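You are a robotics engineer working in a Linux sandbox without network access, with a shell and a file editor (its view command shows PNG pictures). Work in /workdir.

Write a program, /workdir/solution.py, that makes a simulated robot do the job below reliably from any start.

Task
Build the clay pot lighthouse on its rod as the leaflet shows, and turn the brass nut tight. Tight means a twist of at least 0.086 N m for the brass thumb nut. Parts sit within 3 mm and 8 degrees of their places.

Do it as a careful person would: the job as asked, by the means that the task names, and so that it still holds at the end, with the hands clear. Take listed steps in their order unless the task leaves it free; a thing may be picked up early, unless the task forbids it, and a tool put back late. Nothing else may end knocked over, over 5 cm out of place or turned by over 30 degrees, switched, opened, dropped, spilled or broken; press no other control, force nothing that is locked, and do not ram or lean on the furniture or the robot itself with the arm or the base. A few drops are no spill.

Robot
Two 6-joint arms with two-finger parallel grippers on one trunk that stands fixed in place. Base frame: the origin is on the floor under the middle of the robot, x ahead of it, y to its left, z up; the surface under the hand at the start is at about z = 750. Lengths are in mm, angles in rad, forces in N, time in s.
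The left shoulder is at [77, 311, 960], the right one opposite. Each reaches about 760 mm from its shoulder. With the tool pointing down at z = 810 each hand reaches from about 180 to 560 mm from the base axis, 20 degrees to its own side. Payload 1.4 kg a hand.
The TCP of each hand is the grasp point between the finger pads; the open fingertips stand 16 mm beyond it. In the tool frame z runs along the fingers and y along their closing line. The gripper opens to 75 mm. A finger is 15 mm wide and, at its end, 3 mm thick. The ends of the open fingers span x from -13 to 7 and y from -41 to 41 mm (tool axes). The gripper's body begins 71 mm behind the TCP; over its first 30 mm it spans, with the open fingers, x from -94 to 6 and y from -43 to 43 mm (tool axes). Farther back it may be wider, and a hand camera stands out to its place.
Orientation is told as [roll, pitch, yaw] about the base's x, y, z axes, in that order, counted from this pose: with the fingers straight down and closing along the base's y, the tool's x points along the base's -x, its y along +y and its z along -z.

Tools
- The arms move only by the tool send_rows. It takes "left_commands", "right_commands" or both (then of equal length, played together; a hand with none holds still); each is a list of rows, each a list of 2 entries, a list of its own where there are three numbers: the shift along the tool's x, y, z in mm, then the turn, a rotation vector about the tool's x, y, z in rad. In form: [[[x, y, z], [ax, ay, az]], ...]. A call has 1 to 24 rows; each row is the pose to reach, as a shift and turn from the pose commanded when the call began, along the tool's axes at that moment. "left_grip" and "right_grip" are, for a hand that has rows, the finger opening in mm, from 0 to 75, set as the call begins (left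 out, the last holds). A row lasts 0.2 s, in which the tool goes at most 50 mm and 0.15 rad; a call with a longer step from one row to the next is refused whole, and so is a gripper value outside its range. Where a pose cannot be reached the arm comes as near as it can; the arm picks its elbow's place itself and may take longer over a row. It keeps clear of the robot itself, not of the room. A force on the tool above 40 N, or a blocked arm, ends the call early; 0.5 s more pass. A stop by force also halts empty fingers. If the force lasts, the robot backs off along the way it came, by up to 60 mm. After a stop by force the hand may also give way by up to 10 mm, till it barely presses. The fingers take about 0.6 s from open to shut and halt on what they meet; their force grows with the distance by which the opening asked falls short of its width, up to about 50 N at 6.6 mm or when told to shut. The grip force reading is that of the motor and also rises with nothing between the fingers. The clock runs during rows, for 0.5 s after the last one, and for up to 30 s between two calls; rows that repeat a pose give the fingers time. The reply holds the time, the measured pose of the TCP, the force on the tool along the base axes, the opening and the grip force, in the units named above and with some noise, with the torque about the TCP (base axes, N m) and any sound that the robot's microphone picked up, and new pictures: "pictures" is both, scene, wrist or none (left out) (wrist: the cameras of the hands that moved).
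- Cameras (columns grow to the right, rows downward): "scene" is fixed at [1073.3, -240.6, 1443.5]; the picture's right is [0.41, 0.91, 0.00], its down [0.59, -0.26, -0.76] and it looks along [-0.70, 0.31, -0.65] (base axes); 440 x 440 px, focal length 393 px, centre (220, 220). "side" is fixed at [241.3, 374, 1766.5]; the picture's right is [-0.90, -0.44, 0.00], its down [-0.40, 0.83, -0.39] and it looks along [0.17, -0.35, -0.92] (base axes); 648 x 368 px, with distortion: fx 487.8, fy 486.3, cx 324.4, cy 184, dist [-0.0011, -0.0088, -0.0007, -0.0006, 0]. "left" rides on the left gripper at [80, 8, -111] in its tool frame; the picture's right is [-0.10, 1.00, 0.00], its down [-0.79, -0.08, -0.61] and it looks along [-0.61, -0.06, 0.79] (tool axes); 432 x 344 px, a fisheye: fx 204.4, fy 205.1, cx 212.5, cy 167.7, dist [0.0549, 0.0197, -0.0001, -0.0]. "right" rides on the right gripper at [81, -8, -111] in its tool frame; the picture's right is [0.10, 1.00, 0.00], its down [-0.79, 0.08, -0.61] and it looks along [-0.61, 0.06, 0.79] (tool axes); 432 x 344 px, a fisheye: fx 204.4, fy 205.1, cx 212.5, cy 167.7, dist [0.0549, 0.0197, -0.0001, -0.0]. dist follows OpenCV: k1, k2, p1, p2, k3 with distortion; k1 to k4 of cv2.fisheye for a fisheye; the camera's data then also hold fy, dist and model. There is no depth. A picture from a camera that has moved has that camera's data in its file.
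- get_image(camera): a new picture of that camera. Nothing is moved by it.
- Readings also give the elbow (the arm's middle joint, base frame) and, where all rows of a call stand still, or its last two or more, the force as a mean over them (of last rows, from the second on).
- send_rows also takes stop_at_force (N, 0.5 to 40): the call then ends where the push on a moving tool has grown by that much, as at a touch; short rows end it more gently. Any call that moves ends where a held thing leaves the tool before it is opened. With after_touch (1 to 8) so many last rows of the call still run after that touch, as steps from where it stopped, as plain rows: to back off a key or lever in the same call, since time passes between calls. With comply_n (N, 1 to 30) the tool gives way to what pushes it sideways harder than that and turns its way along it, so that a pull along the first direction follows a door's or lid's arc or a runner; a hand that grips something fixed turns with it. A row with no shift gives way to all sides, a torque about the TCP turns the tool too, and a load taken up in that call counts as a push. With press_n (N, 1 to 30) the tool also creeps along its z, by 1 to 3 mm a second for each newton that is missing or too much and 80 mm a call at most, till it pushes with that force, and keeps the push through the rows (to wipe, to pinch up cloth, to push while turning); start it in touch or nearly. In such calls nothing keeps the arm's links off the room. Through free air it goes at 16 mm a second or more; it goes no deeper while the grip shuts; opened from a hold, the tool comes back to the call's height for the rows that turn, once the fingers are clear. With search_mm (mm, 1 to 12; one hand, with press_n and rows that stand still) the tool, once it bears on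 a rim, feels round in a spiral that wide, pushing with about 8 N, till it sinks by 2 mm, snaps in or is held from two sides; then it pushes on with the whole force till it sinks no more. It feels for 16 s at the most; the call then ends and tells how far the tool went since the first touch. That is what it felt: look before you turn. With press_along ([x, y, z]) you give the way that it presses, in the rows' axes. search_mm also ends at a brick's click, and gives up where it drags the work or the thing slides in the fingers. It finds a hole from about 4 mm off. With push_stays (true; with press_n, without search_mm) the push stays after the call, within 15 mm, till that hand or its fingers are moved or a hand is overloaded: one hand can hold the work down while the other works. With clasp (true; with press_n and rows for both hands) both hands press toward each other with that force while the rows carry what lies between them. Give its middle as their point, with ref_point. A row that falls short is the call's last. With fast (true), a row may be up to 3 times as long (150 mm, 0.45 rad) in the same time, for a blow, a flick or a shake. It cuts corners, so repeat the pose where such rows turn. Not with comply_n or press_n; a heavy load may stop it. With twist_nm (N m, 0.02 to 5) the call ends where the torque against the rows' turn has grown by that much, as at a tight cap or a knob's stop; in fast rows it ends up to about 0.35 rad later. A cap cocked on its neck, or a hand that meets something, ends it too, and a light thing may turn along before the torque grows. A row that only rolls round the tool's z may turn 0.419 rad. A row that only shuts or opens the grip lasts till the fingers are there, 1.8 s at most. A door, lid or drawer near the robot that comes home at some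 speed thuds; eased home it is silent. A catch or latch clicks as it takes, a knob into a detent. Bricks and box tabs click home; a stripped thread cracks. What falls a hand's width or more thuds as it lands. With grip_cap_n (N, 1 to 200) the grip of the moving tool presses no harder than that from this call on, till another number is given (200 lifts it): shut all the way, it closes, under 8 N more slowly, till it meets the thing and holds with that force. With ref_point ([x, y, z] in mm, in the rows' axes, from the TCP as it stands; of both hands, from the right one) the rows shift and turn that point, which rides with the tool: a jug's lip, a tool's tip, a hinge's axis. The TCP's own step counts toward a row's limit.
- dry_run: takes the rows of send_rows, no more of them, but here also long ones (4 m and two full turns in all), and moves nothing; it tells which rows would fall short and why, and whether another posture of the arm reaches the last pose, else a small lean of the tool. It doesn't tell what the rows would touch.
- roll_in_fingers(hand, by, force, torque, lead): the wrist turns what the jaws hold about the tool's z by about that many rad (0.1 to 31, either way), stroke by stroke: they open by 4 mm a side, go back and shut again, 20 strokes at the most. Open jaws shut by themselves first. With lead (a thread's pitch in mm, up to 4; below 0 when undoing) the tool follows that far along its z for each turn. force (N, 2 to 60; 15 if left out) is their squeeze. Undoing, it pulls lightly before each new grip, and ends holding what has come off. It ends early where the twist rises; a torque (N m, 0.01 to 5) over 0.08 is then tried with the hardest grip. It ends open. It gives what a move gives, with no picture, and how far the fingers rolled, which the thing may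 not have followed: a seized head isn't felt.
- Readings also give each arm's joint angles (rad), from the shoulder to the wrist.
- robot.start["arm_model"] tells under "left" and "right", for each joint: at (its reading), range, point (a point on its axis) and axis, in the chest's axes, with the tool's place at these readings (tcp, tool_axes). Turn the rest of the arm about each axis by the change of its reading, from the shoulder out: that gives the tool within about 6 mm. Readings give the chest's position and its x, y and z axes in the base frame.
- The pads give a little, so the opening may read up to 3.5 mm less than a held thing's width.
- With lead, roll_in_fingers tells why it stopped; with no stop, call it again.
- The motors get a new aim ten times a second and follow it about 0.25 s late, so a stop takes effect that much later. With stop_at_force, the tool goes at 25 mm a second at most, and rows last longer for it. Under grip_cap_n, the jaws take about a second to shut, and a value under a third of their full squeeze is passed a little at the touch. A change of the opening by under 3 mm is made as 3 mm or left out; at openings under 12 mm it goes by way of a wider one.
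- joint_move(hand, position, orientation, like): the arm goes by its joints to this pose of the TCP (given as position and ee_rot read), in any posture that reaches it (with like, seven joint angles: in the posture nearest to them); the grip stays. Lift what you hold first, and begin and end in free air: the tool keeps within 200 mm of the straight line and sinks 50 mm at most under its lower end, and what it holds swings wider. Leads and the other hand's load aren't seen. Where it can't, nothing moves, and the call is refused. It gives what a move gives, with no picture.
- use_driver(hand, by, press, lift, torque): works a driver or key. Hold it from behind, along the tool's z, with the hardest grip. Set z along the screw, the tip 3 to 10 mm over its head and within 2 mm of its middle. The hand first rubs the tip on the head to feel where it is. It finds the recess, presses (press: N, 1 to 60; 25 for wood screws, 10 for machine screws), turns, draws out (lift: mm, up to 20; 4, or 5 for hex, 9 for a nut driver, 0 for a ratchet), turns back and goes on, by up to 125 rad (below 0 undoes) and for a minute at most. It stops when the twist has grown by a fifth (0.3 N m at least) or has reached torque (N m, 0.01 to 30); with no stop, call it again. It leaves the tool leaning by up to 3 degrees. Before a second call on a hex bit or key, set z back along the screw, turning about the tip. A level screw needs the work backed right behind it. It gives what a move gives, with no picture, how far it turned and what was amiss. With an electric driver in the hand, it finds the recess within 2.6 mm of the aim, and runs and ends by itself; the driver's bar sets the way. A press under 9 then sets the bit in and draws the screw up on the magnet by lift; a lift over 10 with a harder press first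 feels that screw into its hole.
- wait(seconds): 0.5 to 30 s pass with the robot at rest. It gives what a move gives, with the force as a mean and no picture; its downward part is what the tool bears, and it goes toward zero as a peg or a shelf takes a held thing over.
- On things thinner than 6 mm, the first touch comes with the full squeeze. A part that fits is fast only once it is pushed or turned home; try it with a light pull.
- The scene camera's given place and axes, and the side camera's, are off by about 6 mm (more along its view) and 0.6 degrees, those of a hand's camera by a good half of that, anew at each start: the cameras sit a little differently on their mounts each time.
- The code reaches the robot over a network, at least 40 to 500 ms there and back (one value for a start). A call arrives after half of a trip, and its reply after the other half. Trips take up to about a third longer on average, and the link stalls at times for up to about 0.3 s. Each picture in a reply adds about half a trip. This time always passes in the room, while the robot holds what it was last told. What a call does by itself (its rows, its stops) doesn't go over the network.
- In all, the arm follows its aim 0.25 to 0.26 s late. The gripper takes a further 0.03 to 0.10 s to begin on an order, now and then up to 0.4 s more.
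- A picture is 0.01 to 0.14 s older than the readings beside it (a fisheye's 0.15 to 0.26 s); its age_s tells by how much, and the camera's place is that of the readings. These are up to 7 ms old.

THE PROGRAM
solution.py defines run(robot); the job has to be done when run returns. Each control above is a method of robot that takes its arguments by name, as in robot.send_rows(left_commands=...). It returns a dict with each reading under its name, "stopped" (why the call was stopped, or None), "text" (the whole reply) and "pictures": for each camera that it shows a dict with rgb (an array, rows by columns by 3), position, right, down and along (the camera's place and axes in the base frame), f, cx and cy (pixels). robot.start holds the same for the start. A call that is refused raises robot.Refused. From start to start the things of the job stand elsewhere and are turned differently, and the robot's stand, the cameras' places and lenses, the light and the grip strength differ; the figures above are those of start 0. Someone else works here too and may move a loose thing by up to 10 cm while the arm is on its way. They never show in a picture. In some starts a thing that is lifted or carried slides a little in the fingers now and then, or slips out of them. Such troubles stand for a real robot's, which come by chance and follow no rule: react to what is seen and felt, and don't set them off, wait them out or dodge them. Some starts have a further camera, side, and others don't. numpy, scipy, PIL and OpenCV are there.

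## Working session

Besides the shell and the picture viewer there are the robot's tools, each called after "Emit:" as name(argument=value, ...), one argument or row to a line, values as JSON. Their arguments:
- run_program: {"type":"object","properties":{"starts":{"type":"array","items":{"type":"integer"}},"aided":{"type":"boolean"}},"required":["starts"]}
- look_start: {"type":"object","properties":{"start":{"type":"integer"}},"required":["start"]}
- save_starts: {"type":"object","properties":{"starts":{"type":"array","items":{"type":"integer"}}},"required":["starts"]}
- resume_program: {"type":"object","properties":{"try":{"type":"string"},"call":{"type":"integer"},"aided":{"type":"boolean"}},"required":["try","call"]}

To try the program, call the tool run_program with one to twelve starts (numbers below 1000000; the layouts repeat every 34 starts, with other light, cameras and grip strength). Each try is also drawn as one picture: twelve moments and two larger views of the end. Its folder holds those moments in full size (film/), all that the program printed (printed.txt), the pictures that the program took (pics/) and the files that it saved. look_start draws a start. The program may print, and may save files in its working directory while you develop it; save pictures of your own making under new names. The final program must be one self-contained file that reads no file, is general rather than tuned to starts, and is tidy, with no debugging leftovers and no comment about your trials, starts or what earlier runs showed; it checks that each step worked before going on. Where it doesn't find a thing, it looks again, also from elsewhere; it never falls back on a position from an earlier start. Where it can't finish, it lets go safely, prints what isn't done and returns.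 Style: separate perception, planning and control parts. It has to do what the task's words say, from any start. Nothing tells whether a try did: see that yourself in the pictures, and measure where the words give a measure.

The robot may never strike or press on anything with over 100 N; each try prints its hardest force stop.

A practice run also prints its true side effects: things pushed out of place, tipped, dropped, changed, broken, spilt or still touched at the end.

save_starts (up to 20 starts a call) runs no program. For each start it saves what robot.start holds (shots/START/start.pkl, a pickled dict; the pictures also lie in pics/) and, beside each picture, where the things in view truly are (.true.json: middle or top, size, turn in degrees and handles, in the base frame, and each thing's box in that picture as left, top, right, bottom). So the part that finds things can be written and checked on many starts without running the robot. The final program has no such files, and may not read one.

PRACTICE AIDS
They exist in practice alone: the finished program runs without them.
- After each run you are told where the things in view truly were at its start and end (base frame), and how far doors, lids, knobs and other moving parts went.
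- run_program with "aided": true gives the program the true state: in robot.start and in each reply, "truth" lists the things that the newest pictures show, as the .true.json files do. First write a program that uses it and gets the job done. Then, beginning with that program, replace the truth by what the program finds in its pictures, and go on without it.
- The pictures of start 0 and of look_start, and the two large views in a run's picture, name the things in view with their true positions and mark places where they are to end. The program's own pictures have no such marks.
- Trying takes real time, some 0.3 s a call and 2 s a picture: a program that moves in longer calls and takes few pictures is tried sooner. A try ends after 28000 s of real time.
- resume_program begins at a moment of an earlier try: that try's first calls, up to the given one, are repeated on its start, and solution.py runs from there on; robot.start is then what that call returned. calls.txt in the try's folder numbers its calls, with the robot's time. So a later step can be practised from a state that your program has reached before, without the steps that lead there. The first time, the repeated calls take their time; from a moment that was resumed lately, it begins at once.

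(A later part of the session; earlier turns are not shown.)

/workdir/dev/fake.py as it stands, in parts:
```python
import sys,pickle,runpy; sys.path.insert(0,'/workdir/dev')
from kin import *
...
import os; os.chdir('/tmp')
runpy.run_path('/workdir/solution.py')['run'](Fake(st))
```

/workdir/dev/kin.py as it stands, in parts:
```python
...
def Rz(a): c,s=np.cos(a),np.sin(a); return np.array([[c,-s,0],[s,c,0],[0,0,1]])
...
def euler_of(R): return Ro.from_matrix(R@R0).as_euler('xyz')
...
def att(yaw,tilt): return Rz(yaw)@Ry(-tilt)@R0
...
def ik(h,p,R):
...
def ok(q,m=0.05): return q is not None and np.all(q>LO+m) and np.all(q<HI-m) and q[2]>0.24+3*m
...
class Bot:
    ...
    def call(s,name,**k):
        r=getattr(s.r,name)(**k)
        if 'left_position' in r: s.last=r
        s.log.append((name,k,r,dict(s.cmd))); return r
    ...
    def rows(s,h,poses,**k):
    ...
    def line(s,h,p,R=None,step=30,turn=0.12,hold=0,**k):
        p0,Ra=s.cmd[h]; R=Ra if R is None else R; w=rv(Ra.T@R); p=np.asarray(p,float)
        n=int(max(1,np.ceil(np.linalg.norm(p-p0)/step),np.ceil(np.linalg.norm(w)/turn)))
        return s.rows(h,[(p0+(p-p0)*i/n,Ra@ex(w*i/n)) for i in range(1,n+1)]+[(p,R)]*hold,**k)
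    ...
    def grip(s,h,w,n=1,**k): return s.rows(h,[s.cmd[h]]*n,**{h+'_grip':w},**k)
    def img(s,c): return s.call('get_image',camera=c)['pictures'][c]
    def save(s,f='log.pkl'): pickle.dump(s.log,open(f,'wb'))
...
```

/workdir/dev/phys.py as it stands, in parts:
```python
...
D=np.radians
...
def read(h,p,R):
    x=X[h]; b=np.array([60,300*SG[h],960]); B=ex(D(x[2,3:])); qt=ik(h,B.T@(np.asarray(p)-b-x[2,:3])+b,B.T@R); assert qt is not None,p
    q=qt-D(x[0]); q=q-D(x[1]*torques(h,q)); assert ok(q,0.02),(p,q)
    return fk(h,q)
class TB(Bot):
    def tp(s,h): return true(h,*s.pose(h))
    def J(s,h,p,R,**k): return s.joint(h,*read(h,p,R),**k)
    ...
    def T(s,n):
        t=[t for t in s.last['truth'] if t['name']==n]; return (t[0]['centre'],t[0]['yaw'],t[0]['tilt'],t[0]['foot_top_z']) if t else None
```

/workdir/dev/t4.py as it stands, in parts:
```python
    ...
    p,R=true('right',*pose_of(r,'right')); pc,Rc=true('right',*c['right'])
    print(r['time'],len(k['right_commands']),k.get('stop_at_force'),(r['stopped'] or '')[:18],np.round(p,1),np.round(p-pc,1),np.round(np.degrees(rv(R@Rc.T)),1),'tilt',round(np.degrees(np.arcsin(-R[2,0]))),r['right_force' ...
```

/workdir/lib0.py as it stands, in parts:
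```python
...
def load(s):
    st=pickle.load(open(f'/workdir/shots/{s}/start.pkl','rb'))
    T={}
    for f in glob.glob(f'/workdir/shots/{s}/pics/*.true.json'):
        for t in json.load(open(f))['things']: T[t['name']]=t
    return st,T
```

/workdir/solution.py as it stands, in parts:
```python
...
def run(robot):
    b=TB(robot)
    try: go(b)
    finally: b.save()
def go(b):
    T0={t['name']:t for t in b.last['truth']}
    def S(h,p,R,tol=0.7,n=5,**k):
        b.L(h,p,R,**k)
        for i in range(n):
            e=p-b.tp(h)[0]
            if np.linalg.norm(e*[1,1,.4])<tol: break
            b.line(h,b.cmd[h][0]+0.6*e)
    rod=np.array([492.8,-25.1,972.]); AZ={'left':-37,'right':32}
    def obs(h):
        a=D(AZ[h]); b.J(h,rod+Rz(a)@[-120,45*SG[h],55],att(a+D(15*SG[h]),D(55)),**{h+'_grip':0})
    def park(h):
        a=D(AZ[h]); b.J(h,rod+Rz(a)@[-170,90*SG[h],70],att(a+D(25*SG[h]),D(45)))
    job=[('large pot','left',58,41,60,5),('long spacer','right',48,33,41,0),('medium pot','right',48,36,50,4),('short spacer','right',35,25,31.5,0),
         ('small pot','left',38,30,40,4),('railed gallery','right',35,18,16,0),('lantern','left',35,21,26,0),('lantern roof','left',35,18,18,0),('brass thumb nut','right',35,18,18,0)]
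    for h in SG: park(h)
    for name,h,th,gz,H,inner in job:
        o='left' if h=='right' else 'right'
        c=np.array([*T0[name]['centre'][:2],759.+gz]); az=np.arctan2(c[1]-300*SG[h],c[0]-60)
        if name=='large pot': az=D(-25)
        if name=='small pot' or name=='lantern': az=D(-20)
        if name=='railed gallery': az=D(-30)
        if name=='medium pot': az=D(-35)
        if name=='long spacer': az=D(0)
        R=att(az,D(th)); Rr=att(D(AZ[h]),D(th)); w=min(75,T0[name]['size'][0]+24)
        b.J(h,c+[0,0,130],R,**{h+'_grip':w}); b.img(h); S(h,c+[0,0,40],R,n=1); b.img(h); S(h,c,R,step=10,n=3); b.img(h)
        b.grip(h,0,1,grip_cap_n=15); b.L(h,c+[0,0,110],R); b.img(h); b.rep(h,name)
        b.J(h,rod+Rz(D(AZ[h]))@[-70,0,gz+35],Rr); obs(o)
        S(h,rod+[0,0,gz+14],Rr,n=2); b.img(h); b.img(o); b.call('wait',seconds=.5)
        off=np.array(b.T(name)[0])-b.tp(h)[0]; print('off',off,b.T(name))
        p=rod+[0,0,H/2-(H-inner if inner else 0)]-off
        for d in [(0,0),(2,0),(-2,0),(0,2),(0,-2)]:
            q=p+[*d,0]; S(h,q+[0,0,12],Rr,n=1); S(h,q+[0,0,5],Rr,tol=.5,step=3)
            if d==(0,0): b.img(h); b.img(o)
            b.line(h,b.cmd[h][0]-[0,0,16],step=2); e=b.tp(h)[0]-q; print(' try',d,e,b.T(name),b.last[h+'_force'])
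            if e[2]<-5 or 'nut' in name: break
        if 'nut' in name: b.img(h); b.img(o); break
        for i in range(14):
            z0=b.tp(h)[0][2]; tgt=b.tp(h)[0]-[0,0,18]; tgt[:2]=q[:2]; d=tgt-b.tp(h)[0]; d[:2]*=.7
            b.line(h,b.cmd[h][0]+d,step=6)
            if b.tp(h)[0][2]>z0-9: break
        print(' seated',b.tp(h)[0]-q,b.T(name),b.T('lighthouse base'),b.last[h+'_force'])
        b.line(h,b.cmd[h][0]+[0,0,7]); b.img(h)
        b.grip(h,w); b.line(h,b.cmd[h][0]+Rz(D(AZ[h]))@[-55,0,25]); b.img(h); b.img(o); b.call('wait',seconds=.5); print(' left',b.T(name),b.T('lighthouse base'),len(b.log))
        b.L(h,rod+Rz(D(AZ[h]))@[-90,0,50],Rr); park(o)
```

View /workdir/runs/011_start10/film.png

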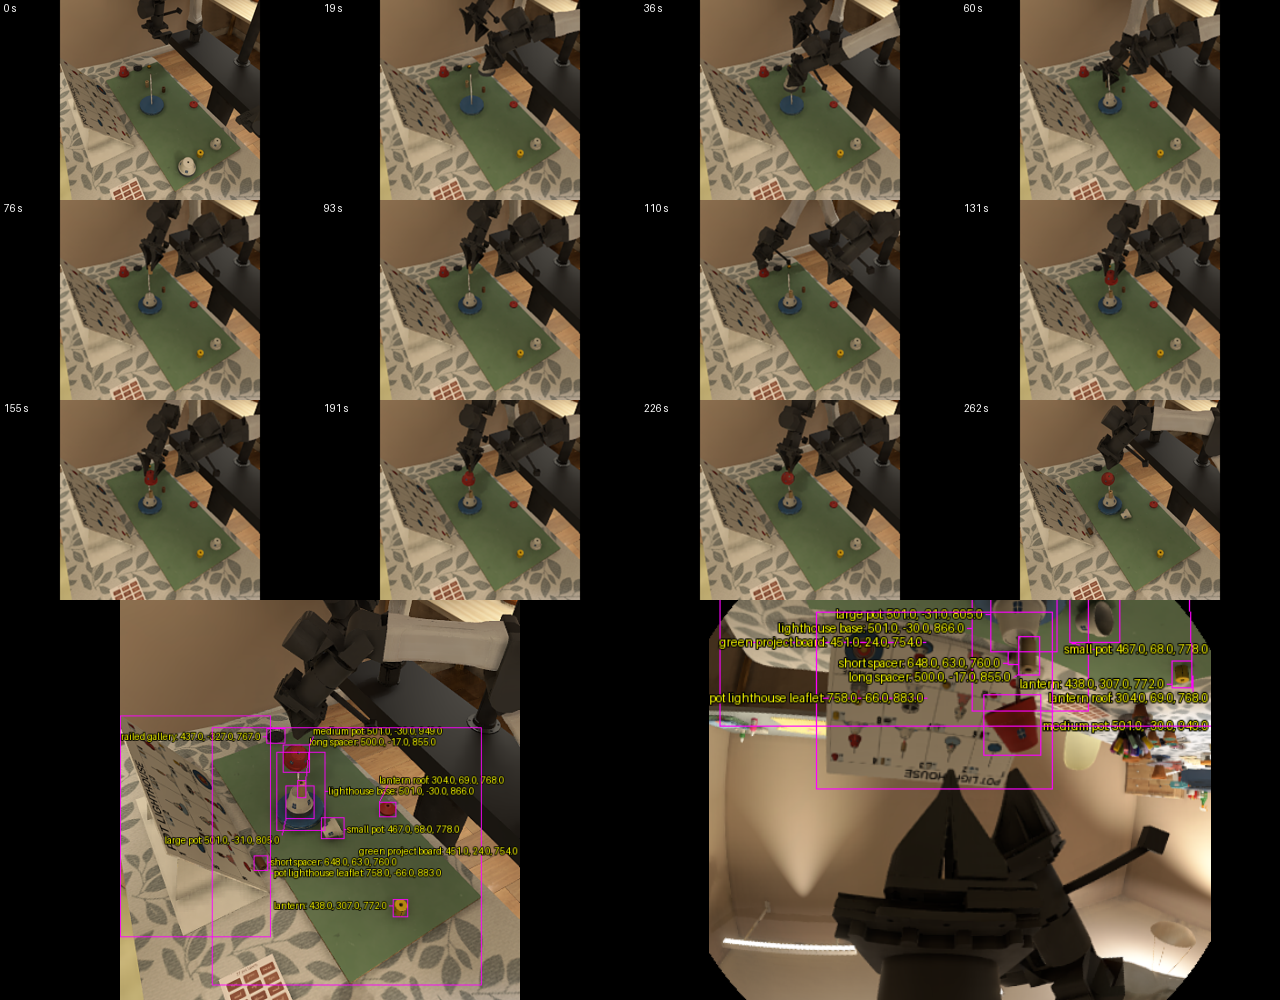

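```bash
cd /workdir; python - <<'EOF'
import pickle
L=pickle.load(open('runs/011_start10/log.pkl','rb'))
for i in range(44,54): print(i,L[i][0],list(L[i][1].keys()),L[i][2].get('time'))
EOF
sed -n 44,54p runs/011_start10/calls.txt
python - <<'EOF'
s=open('/workdir/solution.py').read()
s=s.replace("    b=TB(robot)\n","    b=TB(robot); b.cmd=dict(pickle.load(open('/workdir/runs/011_start10/log.pkl','rb'))[51][3])\n")
s=s.replace("T0={t['name']:t for t in b.last['truth']}","T0={t['name']:t for t in pickle.load(open('/workdir/runs/011_start10/log.pkl','rb'))[0][2]['truth']}")
s=s.replace("in job:\n","in job[1:]:\n        rod[:2]=b.T('lighthouse base')[0][:2]\n")
s=s.replace("[-120,45*SG[h],55],att(a+D(15*SG[h]),D(55))","[-130,90*SG[h],55],att(a+D(0*SG[h]),D(55))")
s=s.replace("b.J(h,rod+Rz(D(AZ[h]))@[-70,0,gz+35],Rr); obs(o)","b.J(h,rod+Rz(D(AZ[h]))@[-90,0,gz+45],Rr); obs(o)")
s=s.replace("""        for i in range(14):
            z0=b.tp(h)[0][2]; tgt=b.tp(h)[0]-[0,0,18]; tgt[:2]=q[:2]; d=tgt-b.tp(h)[0]; d[:2]*=.7
            b.line(h,b.cmd[h][0]+d,step=6)
            if b.tp(h)[0][2]>z0-9: break
""","""        if e[2]>-5: raise Exception('miss')
        for i in range(16):
            z0=b.tp(h)[0][2]; dz=np.clip(z0+off[2]-H/2-SEAT[name]-3,4,20); tgt=b.tp(h)[0]-[0,0,dz]; tgt[:2]=q[:2]; d=tgt-b.tp(h)[0]; d[:2]*=.7
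            b.line(h,b.cmd[h][0]+d,step=6)
            if b.tp(h)[0][2]>z0-1 and dz<5: break
""")
s=s.replace("    for h in SG: park(h)\n","    SEAT={'long spacer':835,'medium pot':830,'short spacer':880,'small pot':876,'railed gallery':916,'lantern':920,'lantern roof':945}\n    for h in SG: park(h)\n")
s=s.replace("b.line(h,b.cmd[h][0]+[0,0,7])","b.line(h,b.cmd[h][0]+[0,0,3])")
open('/workdir/solution.py','w').write(s)
EOF
```

```text
44 get_image ['camera'] None
45 send_rows ['left_commands', 'left_grip'] 49.0
46 send_rows ['left_commands'] 50.2
47 get_image ['camera'] None
48 get_image ['camera'] None
49 wait ['seconds'] 51.6
50 send_rows ['left_commands'] 53.6
51 send_rows ['right_commands'] 54.6
52 send_rows ['right_commands', 'right_grip'] 56.0
53 get_image ['camera'] None
44 47.9 s get_image
45 49.0 s send_rows
46 50.2 s send_rows
47 50.3 s get_image
48 50.4 s get_image
49 51.6 s wait
50 53.6 s send_rows
51 54.6 s send_rows
52 56.0 s send_rows
53 56.1 s get_image
54 57.6 s send_rows
```

Emit:
resume_program(
  try="runs/011_start10",
  call=51,
  aided=true,
)

```text
start 10: the program ran to its end; ended at 397 s after 358 calls; force stops 0; side effects: tower nut is still touched; picture: runs/012_start10/film.png
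truly, at the start (base frame, mm): lighthouse base middle [493.0, -25.0, 866.0], turned -172.0 degrees; large pot middle [517.0, 330.0, 789.0], turned 49.0 degrees; long spacer middle [453.0, -160.0, 779.0], turned 93.0 degrees; medium pot middle [528.0, -318.0, 784.0], turned 60.0 degrees; short spacer middle [392.0, -86.0, 775.0], turned 116.0 degrees; small pot middle [350.0, 302.0, 779.0], turned -148.0 degrees; railed gallery middle [437.0, -327.0, 767.0], turned 16.0 degrees; lantern middle [438.0, 307.0, 772.0], turned 4.0 degrees; lantern roof middle [304.0, 69.0, 768.0], turned -68.0 degrees; brass thumb nut middle [371.0, -304.0, 768.0], turned -25.0 degrees; statice sprig middle [591.0, 449.0, 793.0], turned 180.0 degrees; bunny tail middle [604.0, 473.0, 799.0], turned 180.0 degrees; green project board middle [451.0, 24.0, 754.0], turned -87.0 degrees; cotton boll middle [598.0, 487.0, 791.0], turned 180.0 degrees; straw flower middle [620.0, 454.0, 799.0], turned 180.0 degrees; dried flower pot middle [612.0, 462.0, 770.0], turned 180.0 degrees
truly, at the end (base frame, mm): lighthouse base middle [504.0, -29.0, 866.0], turned -173.0 degrees; large pot middle [504.0, -30.0, 805.0], turned 37.0 degrees; long spacer middle [504.0, -29.0, 855.0], turned 129.0 degrees; medium pot middle [503.0, -30.0, 855.0], turned 118.0 degrees; short spacer middle [504.0, -30.0, 896.0], turned 114.0 degrees; small pot middle [504.0, -30.0, 895.0], turned -161.0 degrees; railed gallery middle [504.0, -30.0, 923.0], turned 63.0 degrees; lantern middle [504.0, -30.0, 933.0], turned -44.0 degrees; lantern roof middle [504.0, -30.0, 955.0], turned -61.0 degrees; brass thumb nut middle [504.0, -29.0, 979.0], turned 7.0 degrees; green project board middle [451.0, 24.0, 754.0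], turned -87.0 degrees; pot lighthouse leaflet middle [758.0, -66.0, 883.0], turned -89.0 degrees; statice sprig middle [591.0, 449.0, 793.0], turned 180.0 degrees; straw flower middle [620.0, 454.0, 799.0], turned 180.0 degrees
 -0.09, -0.01] w 35.7 12.1
off [  1.3   1.9 -10.9] ([505.0, -26.0, 1004.0], -158.0, 0, [983.0, 1024.0])
 try (0, 0) [ 0.2 -0.3 -9.9] ([504.0, -28.0, 946.0], -158.0, 1, [926.0, 967.0]) [0.2, -0.1, -0.4]
 seated [  1.6  -1.1 -60.9] ([505.0, -29.0, 895.0], -157.0, 2, [874.0, 916.0]) ([505.0, -28.0, 866.0], -172.0, 0, [759.0, 972.0]) [0.3, 0.8, 4.7]
 left ([504.0, -28.0, 895.0], -157.0, 0, [875.0, 915.0]) ([505.0, -28.0, 866.0], -172.0, 0, [759.0, 972.0]) 193
railed gallery right t 256.2 cmd [ 439.8 -327.9  880.2] err [-1.9 -0.5 -4.2] rerr [0.  0.2 0.1] F [-1.0, 0.1, -0.4] M [-0.03, 0.01, -0.04] w 51.3 15.8
off [ 1.9 -0.2 -9.1] ([508.0, -29.0, 995.0], 77.0, 1, [986.0, 1003.0])
 try (0, 0) [ -1.3   0.5 -11.4] ([504.0, -27.0, 968.0], 78.0, 1, [959.0, 977.0]) [0.6, -0.3, 0.7]
 seated [ -0.1   0.9 -56.9] ([505.0, -27.0, 923.0], 78.0, 1, [915.0, 931.0]) ([505.0, -28.0, 866.0], -172.0, 0, [759.0, 972.0]) [0.4, 0.4, 4.0]
 left ([505.0, -27.0, 923.0], 77.0, 0, [915.0, 931.0]) ([505.0, -28.0, 866.0], -172.0, 0, [759.0, 972.0]) 239
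lantern left t 298.6 cmd [441.1 308.3 896.5] err [-3.   1.1 -2.8] rerr [0.1 0.5 0.3] F [1.3, -0.3, -0.6] M [-0.04, -0.07, 0.02] w 24.9 12.8
off [ 3.6 -0.  -9.1] ([508.0, -26.0, 991.0], -13.0, 1, [978.0, 1004.0])
 try (0, 0) [  0.2   0.5 -13.7] ([505.0, -28.0, 971.0], -13.0, 0, [958.0, 984.0]) [2.9, -2.0, 0.5]
 seated [  0.8   0.5 -52.7] ([505.0, -28.0, 933.0], -13.0, 0, [920.0, 946.0]) ([505.0, -28.0, 866.0], -172.0, 0, [759.0, 972.0]) [2.8, -1.9, 2.0]
 left ([505.0, -28.0, 933.0], -44.0, 0, [920.0, 946.0]) ([505.0, -29.0, 866.0], -173.0, 0, [759.0, 972.0]) 281
lantern roof left t 339.8 cmd [303.5  57.  897.6] err [ 0.9  1.6 -2. ] rerr [ 0.2  0.3 -0. ] F [-0.3, -1.3, 0.1] M [0.02, -0.02, 0.03] w 40.8 15.4
off [  3.   -0.9 -10.6] ([508.0, -29.0, 990.0], -61.0, 0, [981.0, 999.0])
 try (0, 0) [ -0.8   0.4 -11.6] ([505.0, -28.0, 970.0], -61.0, 0, [960.0, 979.0]) [1.3, -1.9, 1.4]
 seated [  0.2  -0.3 -26.9] ([506.0, -29.0, 955.0], -61.0, 0, [946.0, 964.0]) ([505.0, -29.0, 866.0], -173.0, 0, [759.0, 972.0]) [0.4, -0.1, 1.3]
 left ([505.0, -29.0, 955.0], -61.0, 0, [946.0, 964.0]) ([505.0, -29.0, 866.0], -173.0, 0, [759.0, 972.0]) 325
brass thumb nut right t 377.8 cmd [ 372.5 -302.6  881.3] err [-2.5 -0.8 -3.8] rerr [ 0.   0.7 -0.2] F [0.0, -0.3, -1.4] M [-0.01, -0.01, -0.02] w 22.2 12.0
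off [ 3.6  0.4 -8.7] ([509.0, -29.0, 996.0], 7.0, 1, [987.0, 1005.0])
 try (0, 0) [-0.3 -0.1 -2.2] ([504.0, -29.0, 979.0], 7.0, 0, [970.0, 988.0]) [-0.5, -1.1, 2.0]
```

```bash
cd /workdir; head -18 runs/012_start10/printed.txt | cut -c1-220; tail -3 runs/012_start10/calls.txt
```

```text
long spacer right t 67.3 cmd [ 456.9 -163.9  893.2] err [-0.6 -0.7 -3.6] rerr [-0.1  0.3 -0.1] F [0.3, -0.5, -1.8] M [0.01, -0.03, -0.01] w 18.3 13.7
off [  2.7   0.4 -12.9] ([503.0, -30.0, 1006.0], 125.0, 1, [986.0, 1027.0])
 try (0, 0) [-0.5  0.  -7.7] ([499.0, -30.0, 985.0], 125.0, 1, [965.0, 1006.0]) [1.7, -0.4, 0.2]
 seated [   2.8    2.  -138.5] ([502.0, -29.0, 855.0], 130.0, 1, [835.0, 876.0]) ([502.0, -29.0, 866.0], -172.0, 0, [759.0, 972.0]) [-0.3, 0.4, 3.6]
 left ([502.0, -28.0, 855.0], 130.0, 0, [835.0, 876.0]) ([502.0, -29.0, 866.0], -172.0, 0, [759.0, 972.0]) 53
medium pot right t 119.8 cmd [ 533.1 -321.7  896.1] err [-2.6  0.3 -5.4] rerr [0.1 0.9 0.1] F [-1.4, -0.2, -1.1] M [0.03, -0.01, 0.02] w 43.8 10.0
off [  1.2  -0.  -10.6] ([503.0, -29.0, 1012.0], 125.0, 1, [986.0, 1038.0])
 try (0, 0) [-0.6 -0.1 -9.4] ([501.0, -30.0, 942.0], 125.0, 1, [916.0, 967.0]) [0.2, 0.1, 0.3]
 seated [  4.1   2.5 -94.4] ([504.0, -28.0, 855.0], 121.0, 1, [829.0, 881.0]) ([504.0, -28.0, 866.0], -172.0, 0, [759.0, 972.0]) [0.3, 1.1, 5.4]
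 left ([504.0, -28.0, 855.0], 119.0, 0, [830.0, 880.0]) ([504.0, -28.0, 866.0], -172.0, 0, [759.0, 972.0]) 102
short spacer right t 167.3 cmd [392.7 -91.2 888.4] err [-1.1  0.1 -3.3] rerr [-0.1  0.1  0.1] F [-0.2, 0.2, -1.3] M [0.04, -0.05, 0.02] w 18.3 14.7
off [ 2.4  1.1 -9. ] ([507.0, -27.0, 1001.0], 115.0, 0, [985.0, 1016.0])
 try (0, 0) [ -0.7   0.3 -14.1] ([504.0, -28.0, 973.0], 115.0, 1, [957.0, 989.0]) [0.8, 1.0, 1.2]
 seated [  1.3   1.1 -92.4] ([505.0, -27.0, 896.0], 115.0, 0, [880.0, 911.0]) ([504.0, -28.0, 866.0], -172.0, 0, [759.0, 972.0]) [0.1, -1.5, 4.6]
 left ([505.0, -27.0, 896.0], 115.0, 0, [880.0, 911.0]) ([504.0, -28.0, 866.0], -172.0, 0, [759.0, 972.0]) 147
small pot left t 213.5 cmd [352.9 304.2 907.2] err [-2.8 -0.  -3.3] rerr [0.  0.7 0.1] F [0.5, -0.5, -1.4] M [-0.02, -0.09, -0.01] w 35.7 12.1
off [  1.3   1.9 -10.9] ([505.0, -26.0, 1004.0], -158.0, 0, [983.0, 1024.0])
 try (0, 0) [ 0.2 -0.3 -9.9] ([504.0, -28.0, 946.0], -158.0, 1, [926.0, 967.0]) [0.2, -0.1, -0.4]
407 396.4 s send_rows
408 396.5 s get_image
409 396.6 s get_image
```

View /workdir/runs/012_start10/film.png

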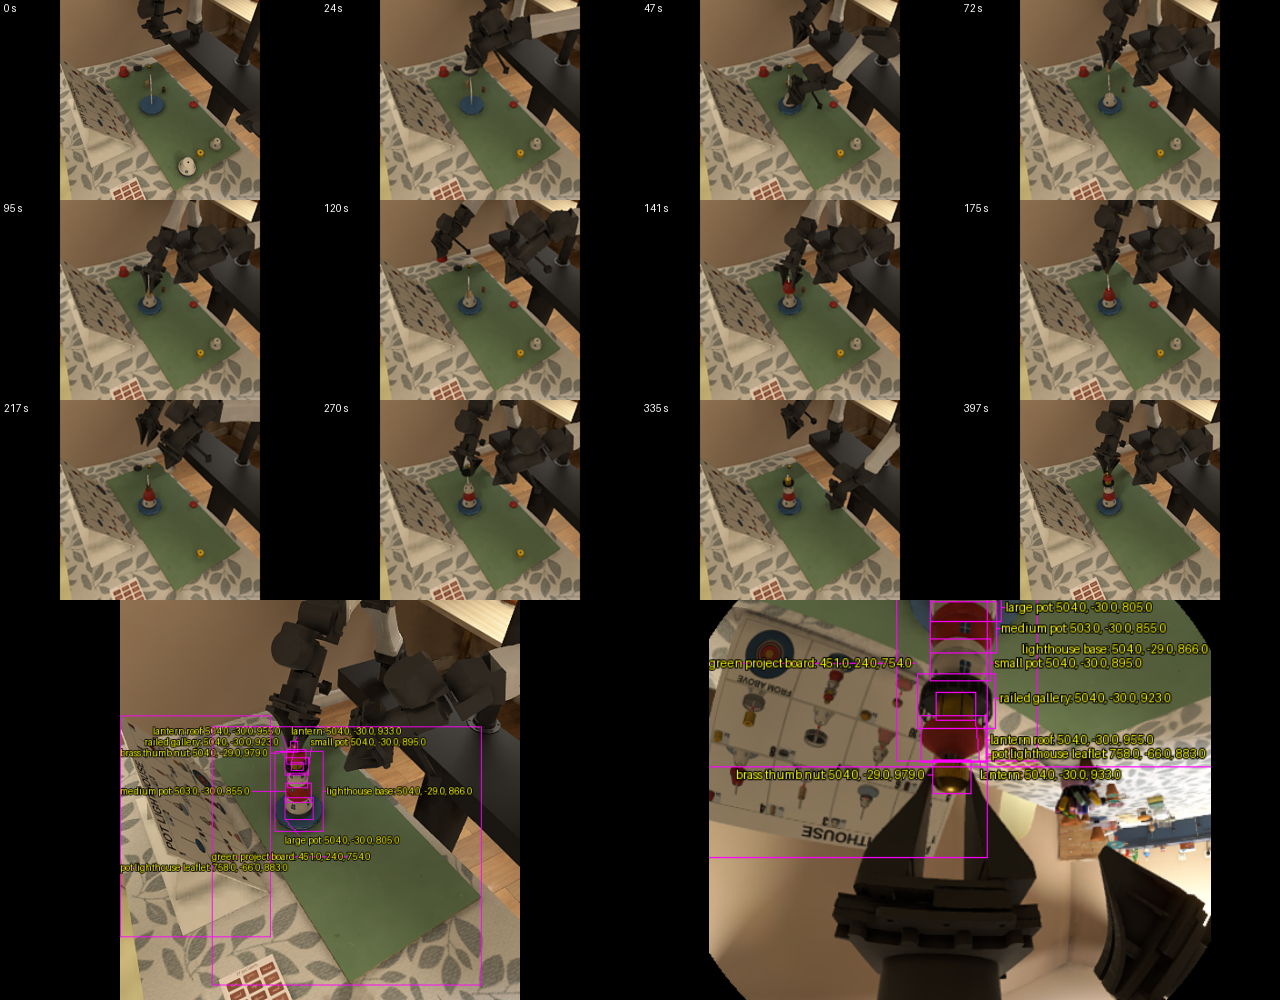

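```bash
cd /workdir/dev; python - <<'EOF'
from kin import *
for r in (400,440,480,520,560):
    out=[]
    for th in (10,15,20,25,30,35,40,50):
        ys=[y for y in range(-150,151,5) if ok(ik('right',np.array([60+r,-300,985.]),att(np.radians(y),np.radians(th))),0.08)]
        out.append((th,ys[0],ys[-1],len(ys)*5-5) if ys else None)
    print(r,out)
EOF
cd /workdir; cat > solution.py <<'EOF'
import sys; sys.path.insert(0,'/workdir/dev')
from phys import *
np.set_printoptions(precision=1,suppress=True,linewidth=200)
def run(robot):
    b=TB(robot); b.cmd=dict(pickle.load(open('/workdir/runs/012_start10/log.pkl','rb'))[-1][3])
    try: go(b)
    finally: b.save()
def go(b):
    h='right'; N='brass thumb nut'; B='lighthouse base'
    b.call('wait',seconds=.5)
    def extra(r): return [l for l in r['text'].split('\n') if not l.startswith(('left','right','chest','time'))]
    rod=np.array([504,-29.4,0]); th=D(35)
    b.J('left',np.array([280,150,1060]),att(D(-10),D(45)))
    def P(y,z): return read(h,rod+Rz(D(y))@[-3.3,1.4,z],att(D(y),th))
    def rep(t,r): print(t,b.T(N)[:3],b.T(B)[:3],b.tp(h)[0]-b.T(N)[0],r['right_force'],r['right_moment'],r['right_gripper_width'],r['right_finger_force'],extra(r))
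    def turn(y0,y1,z,**k):
        return b.rows(h,[b.cmd[h]]+[P(y,z) for y in np.linspace(y0,y1,int(abs(y1-y0)/8)+2)]+[P(y1,z)],right_grip=0,**k)
    def back(y0,y1,z):
        return b.rows(h,[b.cmd[h],P(y0,z+10)]+[P(y,z+14) for y in np.linspace(y0,y1,int(abs(y1-y0)/8)+2)[1:]]+[P(y1,z+7),P(y1,z+2),P(y1,z+2)],right_grip=40)
    z=987; rep('t',turn(32,-18,z-6))
    for i in range(24):
        rod[:2]=b.T(B)[0][:2]; z=b.T(N)[0][2]+7
        back(-18,82,z); r=turn(82,-18,z-6); rep('t%d %d'%(i,len(b.log)+408),r)
        if r['stopped']: break
    b.img(h)
EOF
```

```text
400 [(10, -75, 75, 150), (15, -80, 80, 160), (20, -80, 80, 160), (25, -80, 80, 160), (30, -80, 80, 160), (35, -80, 80, 160), (40, -80, 80, 160), (50, -75, 75, 150)]
440 [None, (15, -55, 55, 110), (20, -65, 65, 130), (25, -70, 70, 140), (30, -75, 75, 150), (35, -75, 75, 150), (40, -75, 75, 150), (50, -75, 75, 150)]
480 [None, None, (20, -45, 45, 90), (25, -55, 55, 110), (30, -60, 60, 120), (35, -65, 65, 130), (40, -70, 70, 140), (50, -70, 70, 140)]
520 [None, None, None, (25, -15, 15, 30), (30, -40, 40, 80), (35, -50, 50, 100), (40, -60, 60, 120), (50, -65, 65, 130)]
560 [None, None, None, None, None, (35, -20, 20, 40), (40, -40, 40, 80), (50, -55, 55, 110)]
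```

```bash
cd /workdir; python - <<'EOF'
s=open('/workdir/solution.py').read()
s=s.replace("rep('t',turn(32,-18,z-6))","rep('t',turn(32,-10,z-6)); b.grip(h,40); th=D(42); b.line(h,*P(-18,z+5))")
s=s.replace("[-3.3,1.4,z]","[-2.5,1.4,z]")
open('/workdir/solution.py','w').write(s)
import sys; sys.path.insert(0,'dev')
from phys import *
for y in (-18,82): print(read('right',np.array([504,-29.4,1000])+Rz(D(y))@[-2.5,1.4,0],att(D(y),D(42)))[0])
EOF
```

```text
[508.54820184 -35.73735507 993.08849507]
[502.53443488 -39.03269483 999.52915962]
```

Emit:
resume_program(
  try="runs/012_start10",
  call=409,
  aided=true,
)

```text
start 10: the program ran to its end; ended at 633 s after 54 calls; force stops 0; side effects: tower nut is still touched; picture: runs/013_start10/film.png
truly, at the start (base frame, mm): lighthouse base middle [493.0, -25.0, 866.0], turned -172.0 degrees; large pot middle [517.0, 330.0, 789.0], turned 49.0 degrees; long spacer middle [453.0, -160.0, 779.0], turned 93.0 degrees; medium pot middle [528.0, -318.0, 784.0], turned 60.0 degrees; short spacer middle [392.0, -86.0, 775.0], turned 116.0 degrees; small pot middle [350.0, 302.0, 779.0], turned -148.0 degrees; railed gallery middle [437.0, -327.0, 767.0], turned 16.0 degrees; lantern middle [438.0, 307.0, 772.0], turned 4.0 degrees; lantern roof middle [304.0, 69.0, 768.0], turned -68.0 degrees; brass thumb nut middle [371.0, -304.0, 768.0], turned -25.0 degrees; statice sprig middle [591.0, 449.0, 793.0], turned 180.0 degrees; bunny tail middle [604.0, 473.0, 799.0], turned 180.0 degrees; green project board middle [451.0, 24.0, 754.0], turned -87.0 degrees; cotton boll middle [598.0, 487.0, 791.0], turned 180.0 degrees; straw flower middle [620.0, 454.0, 799.0], turned 180.0 degrees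; dried flower pot middle [612.0, 462.0, 770.0], turned 180.0 degrees
truly, at the end (base frame, mm): lighthouse base middle [507.0, -18.0, 866.0], turned -33.0 degrees; large pot middle [507.0, -18.0, 805.0], turned 177.0 degrees; medium pot middle [508.0, -18.0, 855.0], turned -99.0 degrees; small pot middle [508.0, -19.0, 895.0], turned -29.0 degrees; railed gallery middle [508.0, -19.0, 923.0], turned -155.0 degrees; lantern middle [508.0, -19.0, 933.0], turned 60.0 degrees; lantern roof middle [508.0, -19.0, 955.0], turned 77.0 degrees; brass thumb nut middle [507.0, -18.0, 973.0], turned 134.0 degrees; green project board middle [452.0, 24.0, 754.0], turned -87.0 degrees; pot lighthouse leaflet middle [758.0, -66.0, 883.0], turned -89.0 degrees
3] [-0.5, -0.7, 0.0] [0.01, -0.01, 0.02] 22.2 13.0 []
t7 430 ([505.0, -27.0, 976.0], -109.0, 0) ([505.0, -27.0, 866.0], -174.0, 0) [-1.  -0.8  5.9] [-3.5, -2.1, 0.4] [0.07, -0.04, -0.03] 22.2 15.5 []
t8 432 ([505.0, -27.0, 976.0], 150.0, 0) ([505.0, -27.0, 866.0], -174.0, 0) [-1.4  0.8  8.7] [-1.2, -0.6, 0.6] [0.02, -0.03, 0.0] 21.9 14.7 []
t9 434 ([505.0, -27.0, 976.0], 51.0, 0) ([505.0, -27.0, 866.0], -174.0, 0) [-1.6  0.7  7. ] [-1.4, -1.4, 0.6] [0.02, 0.01, 0.01] 21.9 13.7 []
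t10 436 ([505.0, -27.0, 976.0], -49.0, 0) ([505.0, -27.0, 866.0], -175.0, 0) [-1.8  1.2  7.5] [-1.2, -1.1, -0.9] [0.0, -0.01, 0.05] 21.9 14.7 []
t11 438 ([505.0, -27.0, 975.0], -145.0, 0) ([505.0, -27.0, 866.0], -175.0, 0) [-1.4  1.1  8.8] [-2.5, -2.5, 0.3] [-0.07, 0.01, 0.03] 22.2 14.2 []
t12 440 ([505.0, -27.0, 975.0], 115.0, 0) ([505.0, -27.0, 866.0], -175.0, 0) [-2.2  1.3  5. ] [0.7, -0.7, 0.4] [-0.01, -0.02, 0.0] 22.2 15.3 []
t13 442 ([505.0, -26.0, 975.0], 15.0, 0) ([505.0, -26.0, 866.0], -175.0, 0) [-1.  -0.8  7.8] [-0.4, -0.4, 0.2] [0.07, -0.07, -0.01] 21.9 14.6 []
t14 444 ([505.0, -26.0, 974.0], -85.0, 0) ([505.0, -26.0, 866.0], -175.0, 0) [-0.4  0.1  7.9] [-0.2, -0.7, -0.3] [-0.03, 0.0, 0.01] 21.9 13.6 []
t15 446 ([505.0, -26.0, 974.0], 175.0, 0) ([505.0, -26.0, 866.0], -175.0, 0) [-1.2  0.4  7.3] [-0.5, -0.4, 0.5] [-0.05, 0.01, 0.0] 21.9 14.6 []
t16 448 ([505.0, -26.0, 974.0], 77.0, 0) ([505.0, -26.0, 866.0], -175.0, 0) [-1.1  0.2  8.2] [-0.2, -0.4, 1.3] [-0.05, 0.02, 0.04] 22.2 14.1 []
t17 450 ([505.0, -26.0, 974.0], -24.0, 0) ([505.0, -26.0, 866.0], -175.0, 0) [-0.6  0.3  6.7] [-0.8, -0.7, 0.7] [-0.01, 0.0, 0.02] 22.2 13.6 []
t18 452 ([505.0, -26.0, 973.0], -122.0, 0) ([505.0, -26.0, 866.0], -175.0, 0) [-0.7  0.6  8.9] [-0.7, -1.6, -0.7] [0.04, 0.01, 0.05] 21.9 13.8 []
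t19 454 ([505.0, -26.0, 973.0], 138.0, 0) ([505.0, -26.0, 866.0], -176.0, 0) [-0.3  0.4  6.9] [-0.9, -0.2, -0.3] [-0.04, 0.0, 0.01] 22.2 13.8 []
t20 456 ([505.0, -26.0, 973.0], 39.0, 0) ([505.0, -26.0, 866.0], -176.0, 0) [-0.5  0.9  8.5] [1.9, 1.5, 0.4] [0.08, 0.02, 0.05] 22.2 15.3 []
t21 458 ([505.0, -23.0, 973.0], -47.0, 0) ([505.0, -23.0, 866.0], 141.0, 0) [-0.2  0.3  8.6] [1.4, 0.7, 1.2] [-0.03, 0.09, 0.04] 21.9 13.9 []
t22 460 ([506.0, -21.0, 973.0], -139.0, 0) ([506.0, -21.0, 866.0], 53.0, 0) [-1.   0.5  6.9] [2.4, 1.3, 1.8] [-0.05, 0.06, 0.01] 22.2 14.2 []
t23 462 ([507.0, -18.0, 973.0], 134.0, 0) ([507.0, -18.0, 866.0], -33.0, 0) [-0.3 -0.1  7.8] [0.8, 0.3, 1.7] [-0.03, 0.06, 0.03] 21.9 13.5 []
```

```bash
cd /workdir; cat > solution.py <<'EOF'
import sys; sys.path.insert(0,'/workdir/dev')
from phys import *
np.set_printoptions(precision=1,suppress=True,linewidth=200)
def run(robot):
    b=TB(robot); b.cmd=dict(pickle.load(open('/workdir/runs/013_start10/log.pkl','rb'))[456-408-1][3])
    try: go(b)
    finally: b.save()
def go(b):
    h='right'; N='brass thumb nut'; B='lighthouse base'
    b.rep(h); b.call('wait',seconds=.5)
    def extra(r): return [l for l in r['text'].split('\n') if not l.startswith(('left','right','chest','time'))]
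    rod=np.array([505,-26.,0]); th=D(42)
    def P(y,z): return read(h,rod+Rz(D(y))@[-1.5,1.,z],att(D(y),th))
    def rep(t,r): print(t,'nut',b.T(N)[1],'base',b.T(B)[1],'pot',b.T('large pot')[1],'roof',b.T('lantern roof')[1],'hand %.1f'%np.degrees(euler_of(b.tp(h)[1])[2]),r['right_moment'],r['left_moment'],r['right_finger_force'],extra(r))
    def turn(y0,y1,z,**k):
        return b.rows(h,[P(y,z) for y in np.linspace(y0,y1,int(abs(y1-y0)/3)+2)[1:]],**k)
    def back(y0,y1,z):
        return b.rows(h,[b.cmd[h],P(y0,z+10)]+[P(y,z+14) for y in np.linspace(y0,y1,int(abs(y1-y0)/8)+2)[1:]]+[P(y1,z+7),P(y1,z+2),P(y1,z+2)],right_grip=40)
    back(-18,70,979)
    R=att(D(-55),D(52)); c=rod+[0,0,775+40]+Rz(D(-55))@[-3,0,0]
    b.J('left',c+Rz(D(-55))@[-110,0,90],R,left_grip=75); b.L('left',c+Rz(D(-55))@[-50,0,10],R); b.L('left',c,R,step=10)
    for i in range(2): b.line('left',b.cmd['left'][0]+.6*(c-b.tp('left')[0]))
    b.grip('left',0,grip_cap_n=20); b.rep('left'); print(b.T(B),len(b.log)+455)
    b.grip(h,0,grip_cap_n=15)
    for y in range(70,-20,-6): rep(y-6,turn(y,y-6,975))
    for cap in (25,50):
        back(-20,70,979); b.grip(h,0,grip_cap_n=cap); print('cap',cap)
        for y in range(70,-20,-10): rep(y-10,turn(y,y-10,975))
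    b.grip(h,40); b.grip('left',75); b.img(h)
EOF
```

```text
(no output)
```

Emit:
resume_program(
  try="runs/013_start10",
  call=456,
  aided=true,
)

```text
start 10: the program crashed; ended at 639 s after 22 calls; force stops 0; side effects: tower pot big is still touched; picture: runs/014_start10/film.png
truly, at the start (base frame, mm): lighthouse base middle [493.0, -25.0, 866.0], turned -172.0 degrees; large pot middle [517.0, 330.0, 789.0], turned 49.0 degrees; long spacer middle [453.0, -160.0, 779.0], turned 93.0 degrees; medium pot middle [528.0, -318.0, 784.0], turned 60.0 degrees; short spacer middle [392.0, -86.0, 775.0], turned 116.0 degrees; small pot middle [350.0, 302.0, 779.0], turned -148.0 degrees; railed gallery middle [437.0, -327.0, 767.0], turned 16.0 degrees; lantern middle [438.0, 307.0, 772.0], turned 4.0 degrees; lantern roof middle [304.0, 69.0, 768.0], turned -68.0 degrees; brass thumb nut middle [371.0, -304.0, 768.0], turned -25.0 degrees; statice sprig middle [591.0, 449.0, 793.0], turned 180.0 degrees; bunny tail middle [604.0, 473.0, 799.0], turned 180.0 degrees; green project board middle [451.0, 24.0, 754.0], turned -87.0 degrees; cotton boll middle [598.0, 487.0, 791.0], turned 180.0 degrees; straw flower middle [620.0, 454.0, 799.0], turned 180.0 degrees; dried flower pot middle [612.0, 462.0, 770.0], turned 180.0 degrees
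truly, at the end (base frame, mm): lighthouse base middle [528.0, -57.0, 866.0], turned 175.0 degrees; large pot middle [528.0, -57.0, 805.0], turned 25.0 degrees; medium pot middle [527.0, -57.0, 855.0], turned 109.0 degrees; small pot middle [527.0, -56.0, 895.0], turned 179.0 degrees; railed gallery middle [527.0, -57.0, 923.0], turned 53.0 degrees; lantern middle [527.0, -57.0, 933.0], turned -92.0 degrees; lantern roof middle [528.0, -56.0, 955.0], turned -75.0 degrees; brass thumb nut middle [528.0, -57.0, 973.0], turned 30.0 degrees; green project board middle [452.0, 24.0, 754.0], turned -87.0 degrees; pot lighthouse leaflet middle [758.0, -66.0, 883.0], turned -89.0 degrees
0 pot 25.0 roof -75.0 hand 58.4 [0.03, -0.03, 0.03] [-0.01, 0.01, 0.02] 32.2 []
52 nut 30.0 base 175.0 pot 25.0 roof -75.0 hand 52.3 [0.01, 0.03, 0.03] [0.01, 0.03, -0.01] 32.0 []
46 nut 30.0 base 175.0 pot 25.0 roof -75.0 hand 46.3 [-0.01, 0.0, 0.01] [-0.01, 0.01, -0.01] 32.2 []
40 nut 30.0 base 175.0 pot 25.0 roof -75.0 hand 40.4 [0.02, -0.03, 0.03] [-0.01, -0.01, 0.0] 31.7 []
34 nut 30.0 base 175.0 pot 25.0 roof -75.0 hand 34.7 [0.03, -0.01, 0.05] [0.01, -0.03, -0.03] 31.8 []
28 nut 30.0 base 175.0 pot 25.0 roof -75.0 hand 28.4 [-0.01, 0.01, 0.04] [0.0, -0.02, -0.01] 31.4 []
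22 nut 30.0 base 175.0 pot 25.0 roof -75.0 hand 22.2 [0.0, -0.04, -0.01] [-0.03, 0.01, 0.01] 31.9 []
16 nut 30.0 base 175.0 pot 25.0 roof -75.0 hand 16.3 [0.0, 0.01, 0.04] [0.02, -0.01, -0.04] 31.8 []
10 nut 30.0 base 175.0 pot 25.0 roof -75.0 hand 9.4 [0.01, -0.03, 0.0] [-0.03, 0.01, 0.02] 32.0 []
!! right None ['right hand out of reach, approached as far as the arm can: row 3 (row 3: the arm would meet the other arm; short by 0.0 mm and 0.07 rad)']
4 nut 30.0 base 175.0 pot 25.0 roof -75.0 hand 8.1 [-0.02, 0.01, -0.01] [-0.01, -0.01, -0.02] 32.0 []
!! right None ['right hand out of reach, approached as far as the arm can: row 1 (row 1: the arm would meet the other arm; short by 9.0 mm and 0.105 rad)']
-2 nut 30.0 base 175.0 pot 25.0 roof -75.0 hand 8.1 [0.01, 0.0, 0.0] [0.04, 0.0, -0.02] 31.9 []
Traceback (most recent call last):
  File "solution.py", line 6, in run
    try: go(b)
         ~~^^^
  File "solution.py", line 25, in go
    for y in range(70,-20,-6): rep(y-6,turn(y,y-6,975))
                                       ~~~~^^^^^^^^^^^
  File "solution.py", line 16, in turn
    return b.rows(h,[P(y,z) for y in np.linspace(y0,y1,int(abs(y1-y0)/3)+2)[1:]],**k)
           ~~~~~~^^^^^^^^^^^^^^^^^^^^^^^^^^^^^^^^^^^^^^^^^^^^^^^^^^^^^^^^^^^^^^^^^^^^
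  File "/workdir/dev/kin.py", line 48, in rows
    r=s.call('send_rows',**{h+'_commands':rows},**k)
  File "/workdir/dev/kin.py", line 39, in call
    r=getattr(s.r,name)(**k)
Refused: row 1 steps farther than a row can; nothing moved
```

```bash
cd /workdir; cat runs/014_start10/printed.txt | cut -c1-200 | head -24
```

```text
 right t 604.0 cmd [509.4 -32.4 967.1] err [ 1.7 -1.2  7.4] rerr [ 0.1 -1.   0.2] F [1.8, 0.8, 1.5] M [0.07, 0.04, 0.03] w 22.2 15.0
!! left stopped in row 1 (left hand): the held thing left the tool; the commanded pose is now the measured one []
 left t 621.0 cmd [499.8 -30.5 820. ] err [0. 0. 0.] rerr [0. 0. 0.] F [-0.5, 0.6, 0.8] M [0.07, 0.01, 0.03] w 10.8 0.1
([528.0, -57.0, 866.0], 175.0, 0, [759.0, 972.0]) 464
64 nut 30.0 base 175.0 pot 25.0 roof -75.0 hand 64.6 [0.0, 0.03, 0.0] [-0.02, 0.0, 0.0] 32.4 []
58 nut 30.0 base 175.0 pot 25.0 roof -75.0 hand 58.4 [0.03, -0.03, 0.03] [-0.01, 0.01, 0.02] 32.2 []
52 nut 30.0 base 175.0 pot 25.0 roof -75.0 hand 52.3 [0.01, 0.03, 0.03] [0.01, 0.03, -0.01] 32.0 []
46 nut 30.0 base 175.0 pot 25.0 roof -75.0 hand 46.3 [-0.01, 0.0, 0.01] [-0.01, 0.01, -0.01] 32.2 []
40 nut 30.0 base 175.0 pot 25.0 roof -75.0 hand 40.4 [0.02, -0.03, 0.03] [-0.01, -0.01, 0.0] 31.7 []
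34 nut 30.0 base 175.0 pot 25.0 roof -75.0 hand 34.7 [0.03, -0.01, 0.05] [0.01, -0.03, -0.03] 31.8 []
28 nut 30.0 base 175.0 pot 25.0 roof -75.0 hand 28.4 [-0.01, 0.01, 0.04] [0.0, -0.02, -0.01] 31.4 []
22 nut 30.0 base 175.0 pot 25.0 roof -75.0 hand 22.2 [0.0, -0.04, -0.01] [-0.03, 0.01, 0.01] 31.9 []
16 nut 30.0 base 175.0 pot 25.0 roof -75.0 hand 16.3 [0.0, 0.01, 0.04] [0.02, -0.01, -0.04] 31.8 []
10 nut 30.0 base 175.0 pot 25.0 roof -75.0 hand 9.4 [0.01, -0.03, 0.0] [-0.03, 0.01, 0.02] 32.0 []
!! right None ['right hand out of reach, approached as far as the arm can: row 3 (row 3: the arm would meet the other arm; short by 0.0 mm and 0.07 rad)']
4 nut 30.0 base 175.0 pot 25.0 roof -75.0 hand 8.1 [-0.02, 0.01, -0.01] [-0.01, -0.01, -0.02] 32.0 []
!! right None ['right hand out of reach, approached as far as the arm can: row 1 (row 1: the arm would meet the other arm; short by 9.0 mm and 0.105 rad)']
-2 nut 30.0 base 175.0 pot 25.0 roof -75.0 hand 8.1 [0.01, 0.0, 0.0] [0.04, 0.0, -0.02] 31.9 []
Traceback (most recent call last):
  File "solution.py", line 6, in run
```

View /workdir/runs/014_start10/film.png

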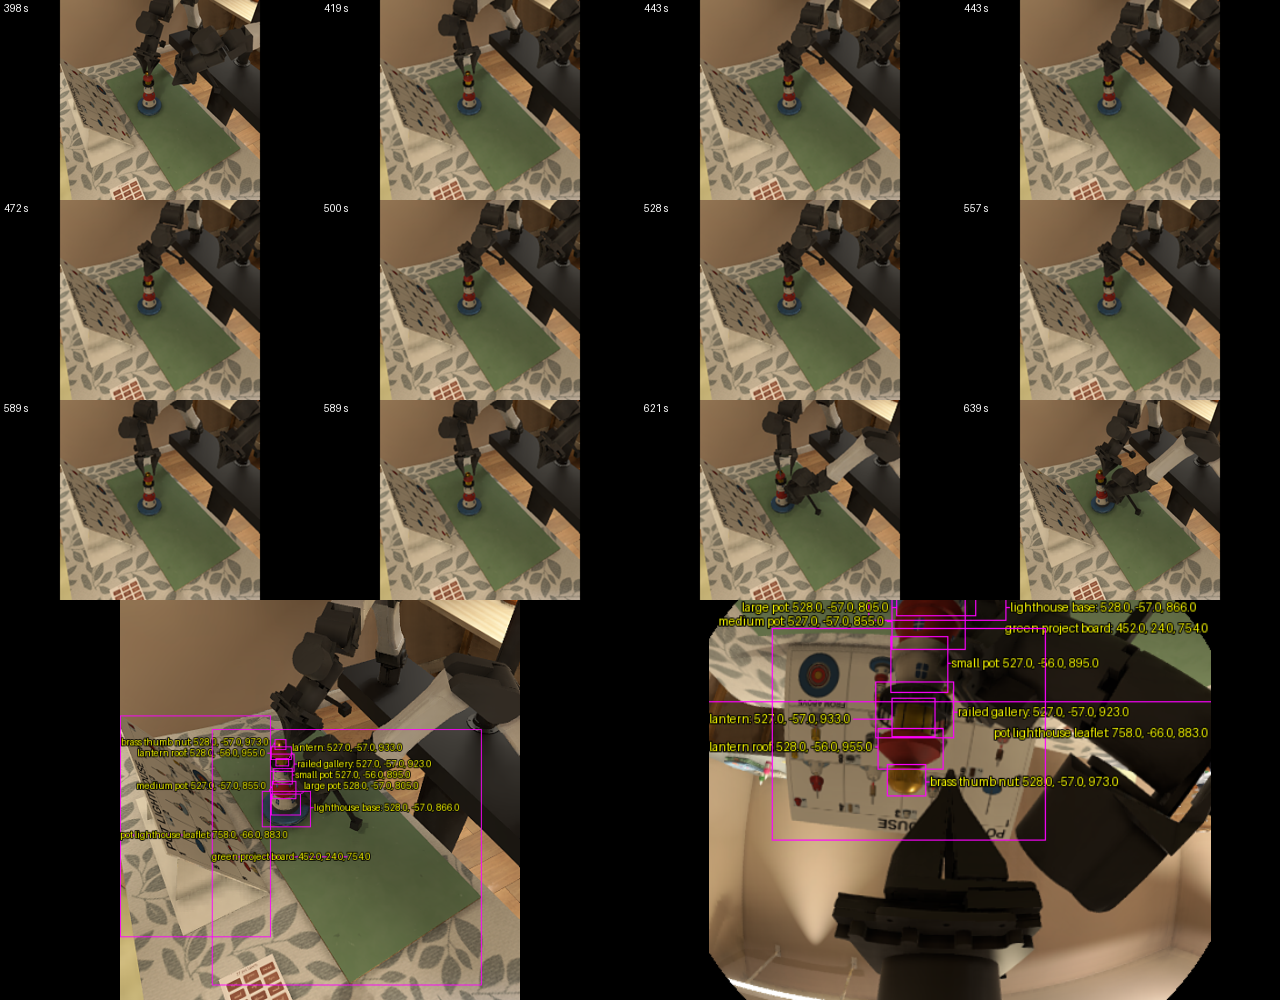

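```bash
cd /workdir; python - <<'EOF'
import pickle
L=pickle.load(open('runs/014_start10/log.pkl','rb'))
for i,(n,k,r,c) in enumerate(L[:10]):
    T={t['name']:t for t in r['truth']}
    print(i+456,n,[x for x in k],r['time'],r['left_position'],r['left_force'],r['left_gripper_width'],T['lighthouse base']['centre'],T['lighthouse base']['tilt'])
EOF
```

```text
456 start [] 604.0 [280.0, 139.9, 1072.5] [0.2, -0.9, -0.4] 0.0 [505.0, -26.0, 866.0] 0
457 wait ['seconds'] 605.1 [280.1, 140.0, 1072.5] [-0.7, 1.9, 0.7] 0.0 [505.0, -26.0, 866.0] 0
458 send_rows ['right_commands', 'right_grip'] 609.4 [280.1, 140.0, 1072.5] [-0.3, 0.6, -1.4] 0.0 [505.0, -26.0, 866.0] 0
459 send_rows ['left_commands', 'left_grip'] 611.4 [440.9, 58.1, 920.2] [-1.3, 0.8, -0.6] 75.0 [505.0, -26.0, 866.0] 0
460 send_rows ['left_commands'] 612.8 [471.9, 10.3, 836.9] [-1.3, 0.4, -0.4] 75.0 [505.0, -26.0, 866.0] 0
461 send_rows ['left_commands'] 614.6 [504.5, -30.8, 835.6] [-2.0, 3.8, 1.4] 75.0 [520.0, -44.0, 866.0] 0
462 send_rows ['left_commands'] 615.4 [505.8, -33.0, 835.5] [-2.3, 3.5, 3.5] 75.0 [520.0, -46.0, 866.0] 0
463 send_rows ['left_commands'] 616.2 [506.8, -34.4, 835.8] [-1.6, 3.9, 3.9] 75.0 [521.0, -46.0, 866.0] 0
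464 send_rows ['left_commands', 'left_grip', 'grip_cap_n'] 621.0 [499.8, -30.5, 820.0] [-0.5, 0.6, 0.8] 10.8 [528.0, -57.0, 866.0] 0
465 send_rows ['right_commands', 'right_grip', 'grip_cap_n'] 624.0 [498.6, -32.0, 820.1] [-0.6, 0.6, -0.3] 0.0 [528.0, -57.0, 866.0] 0
```

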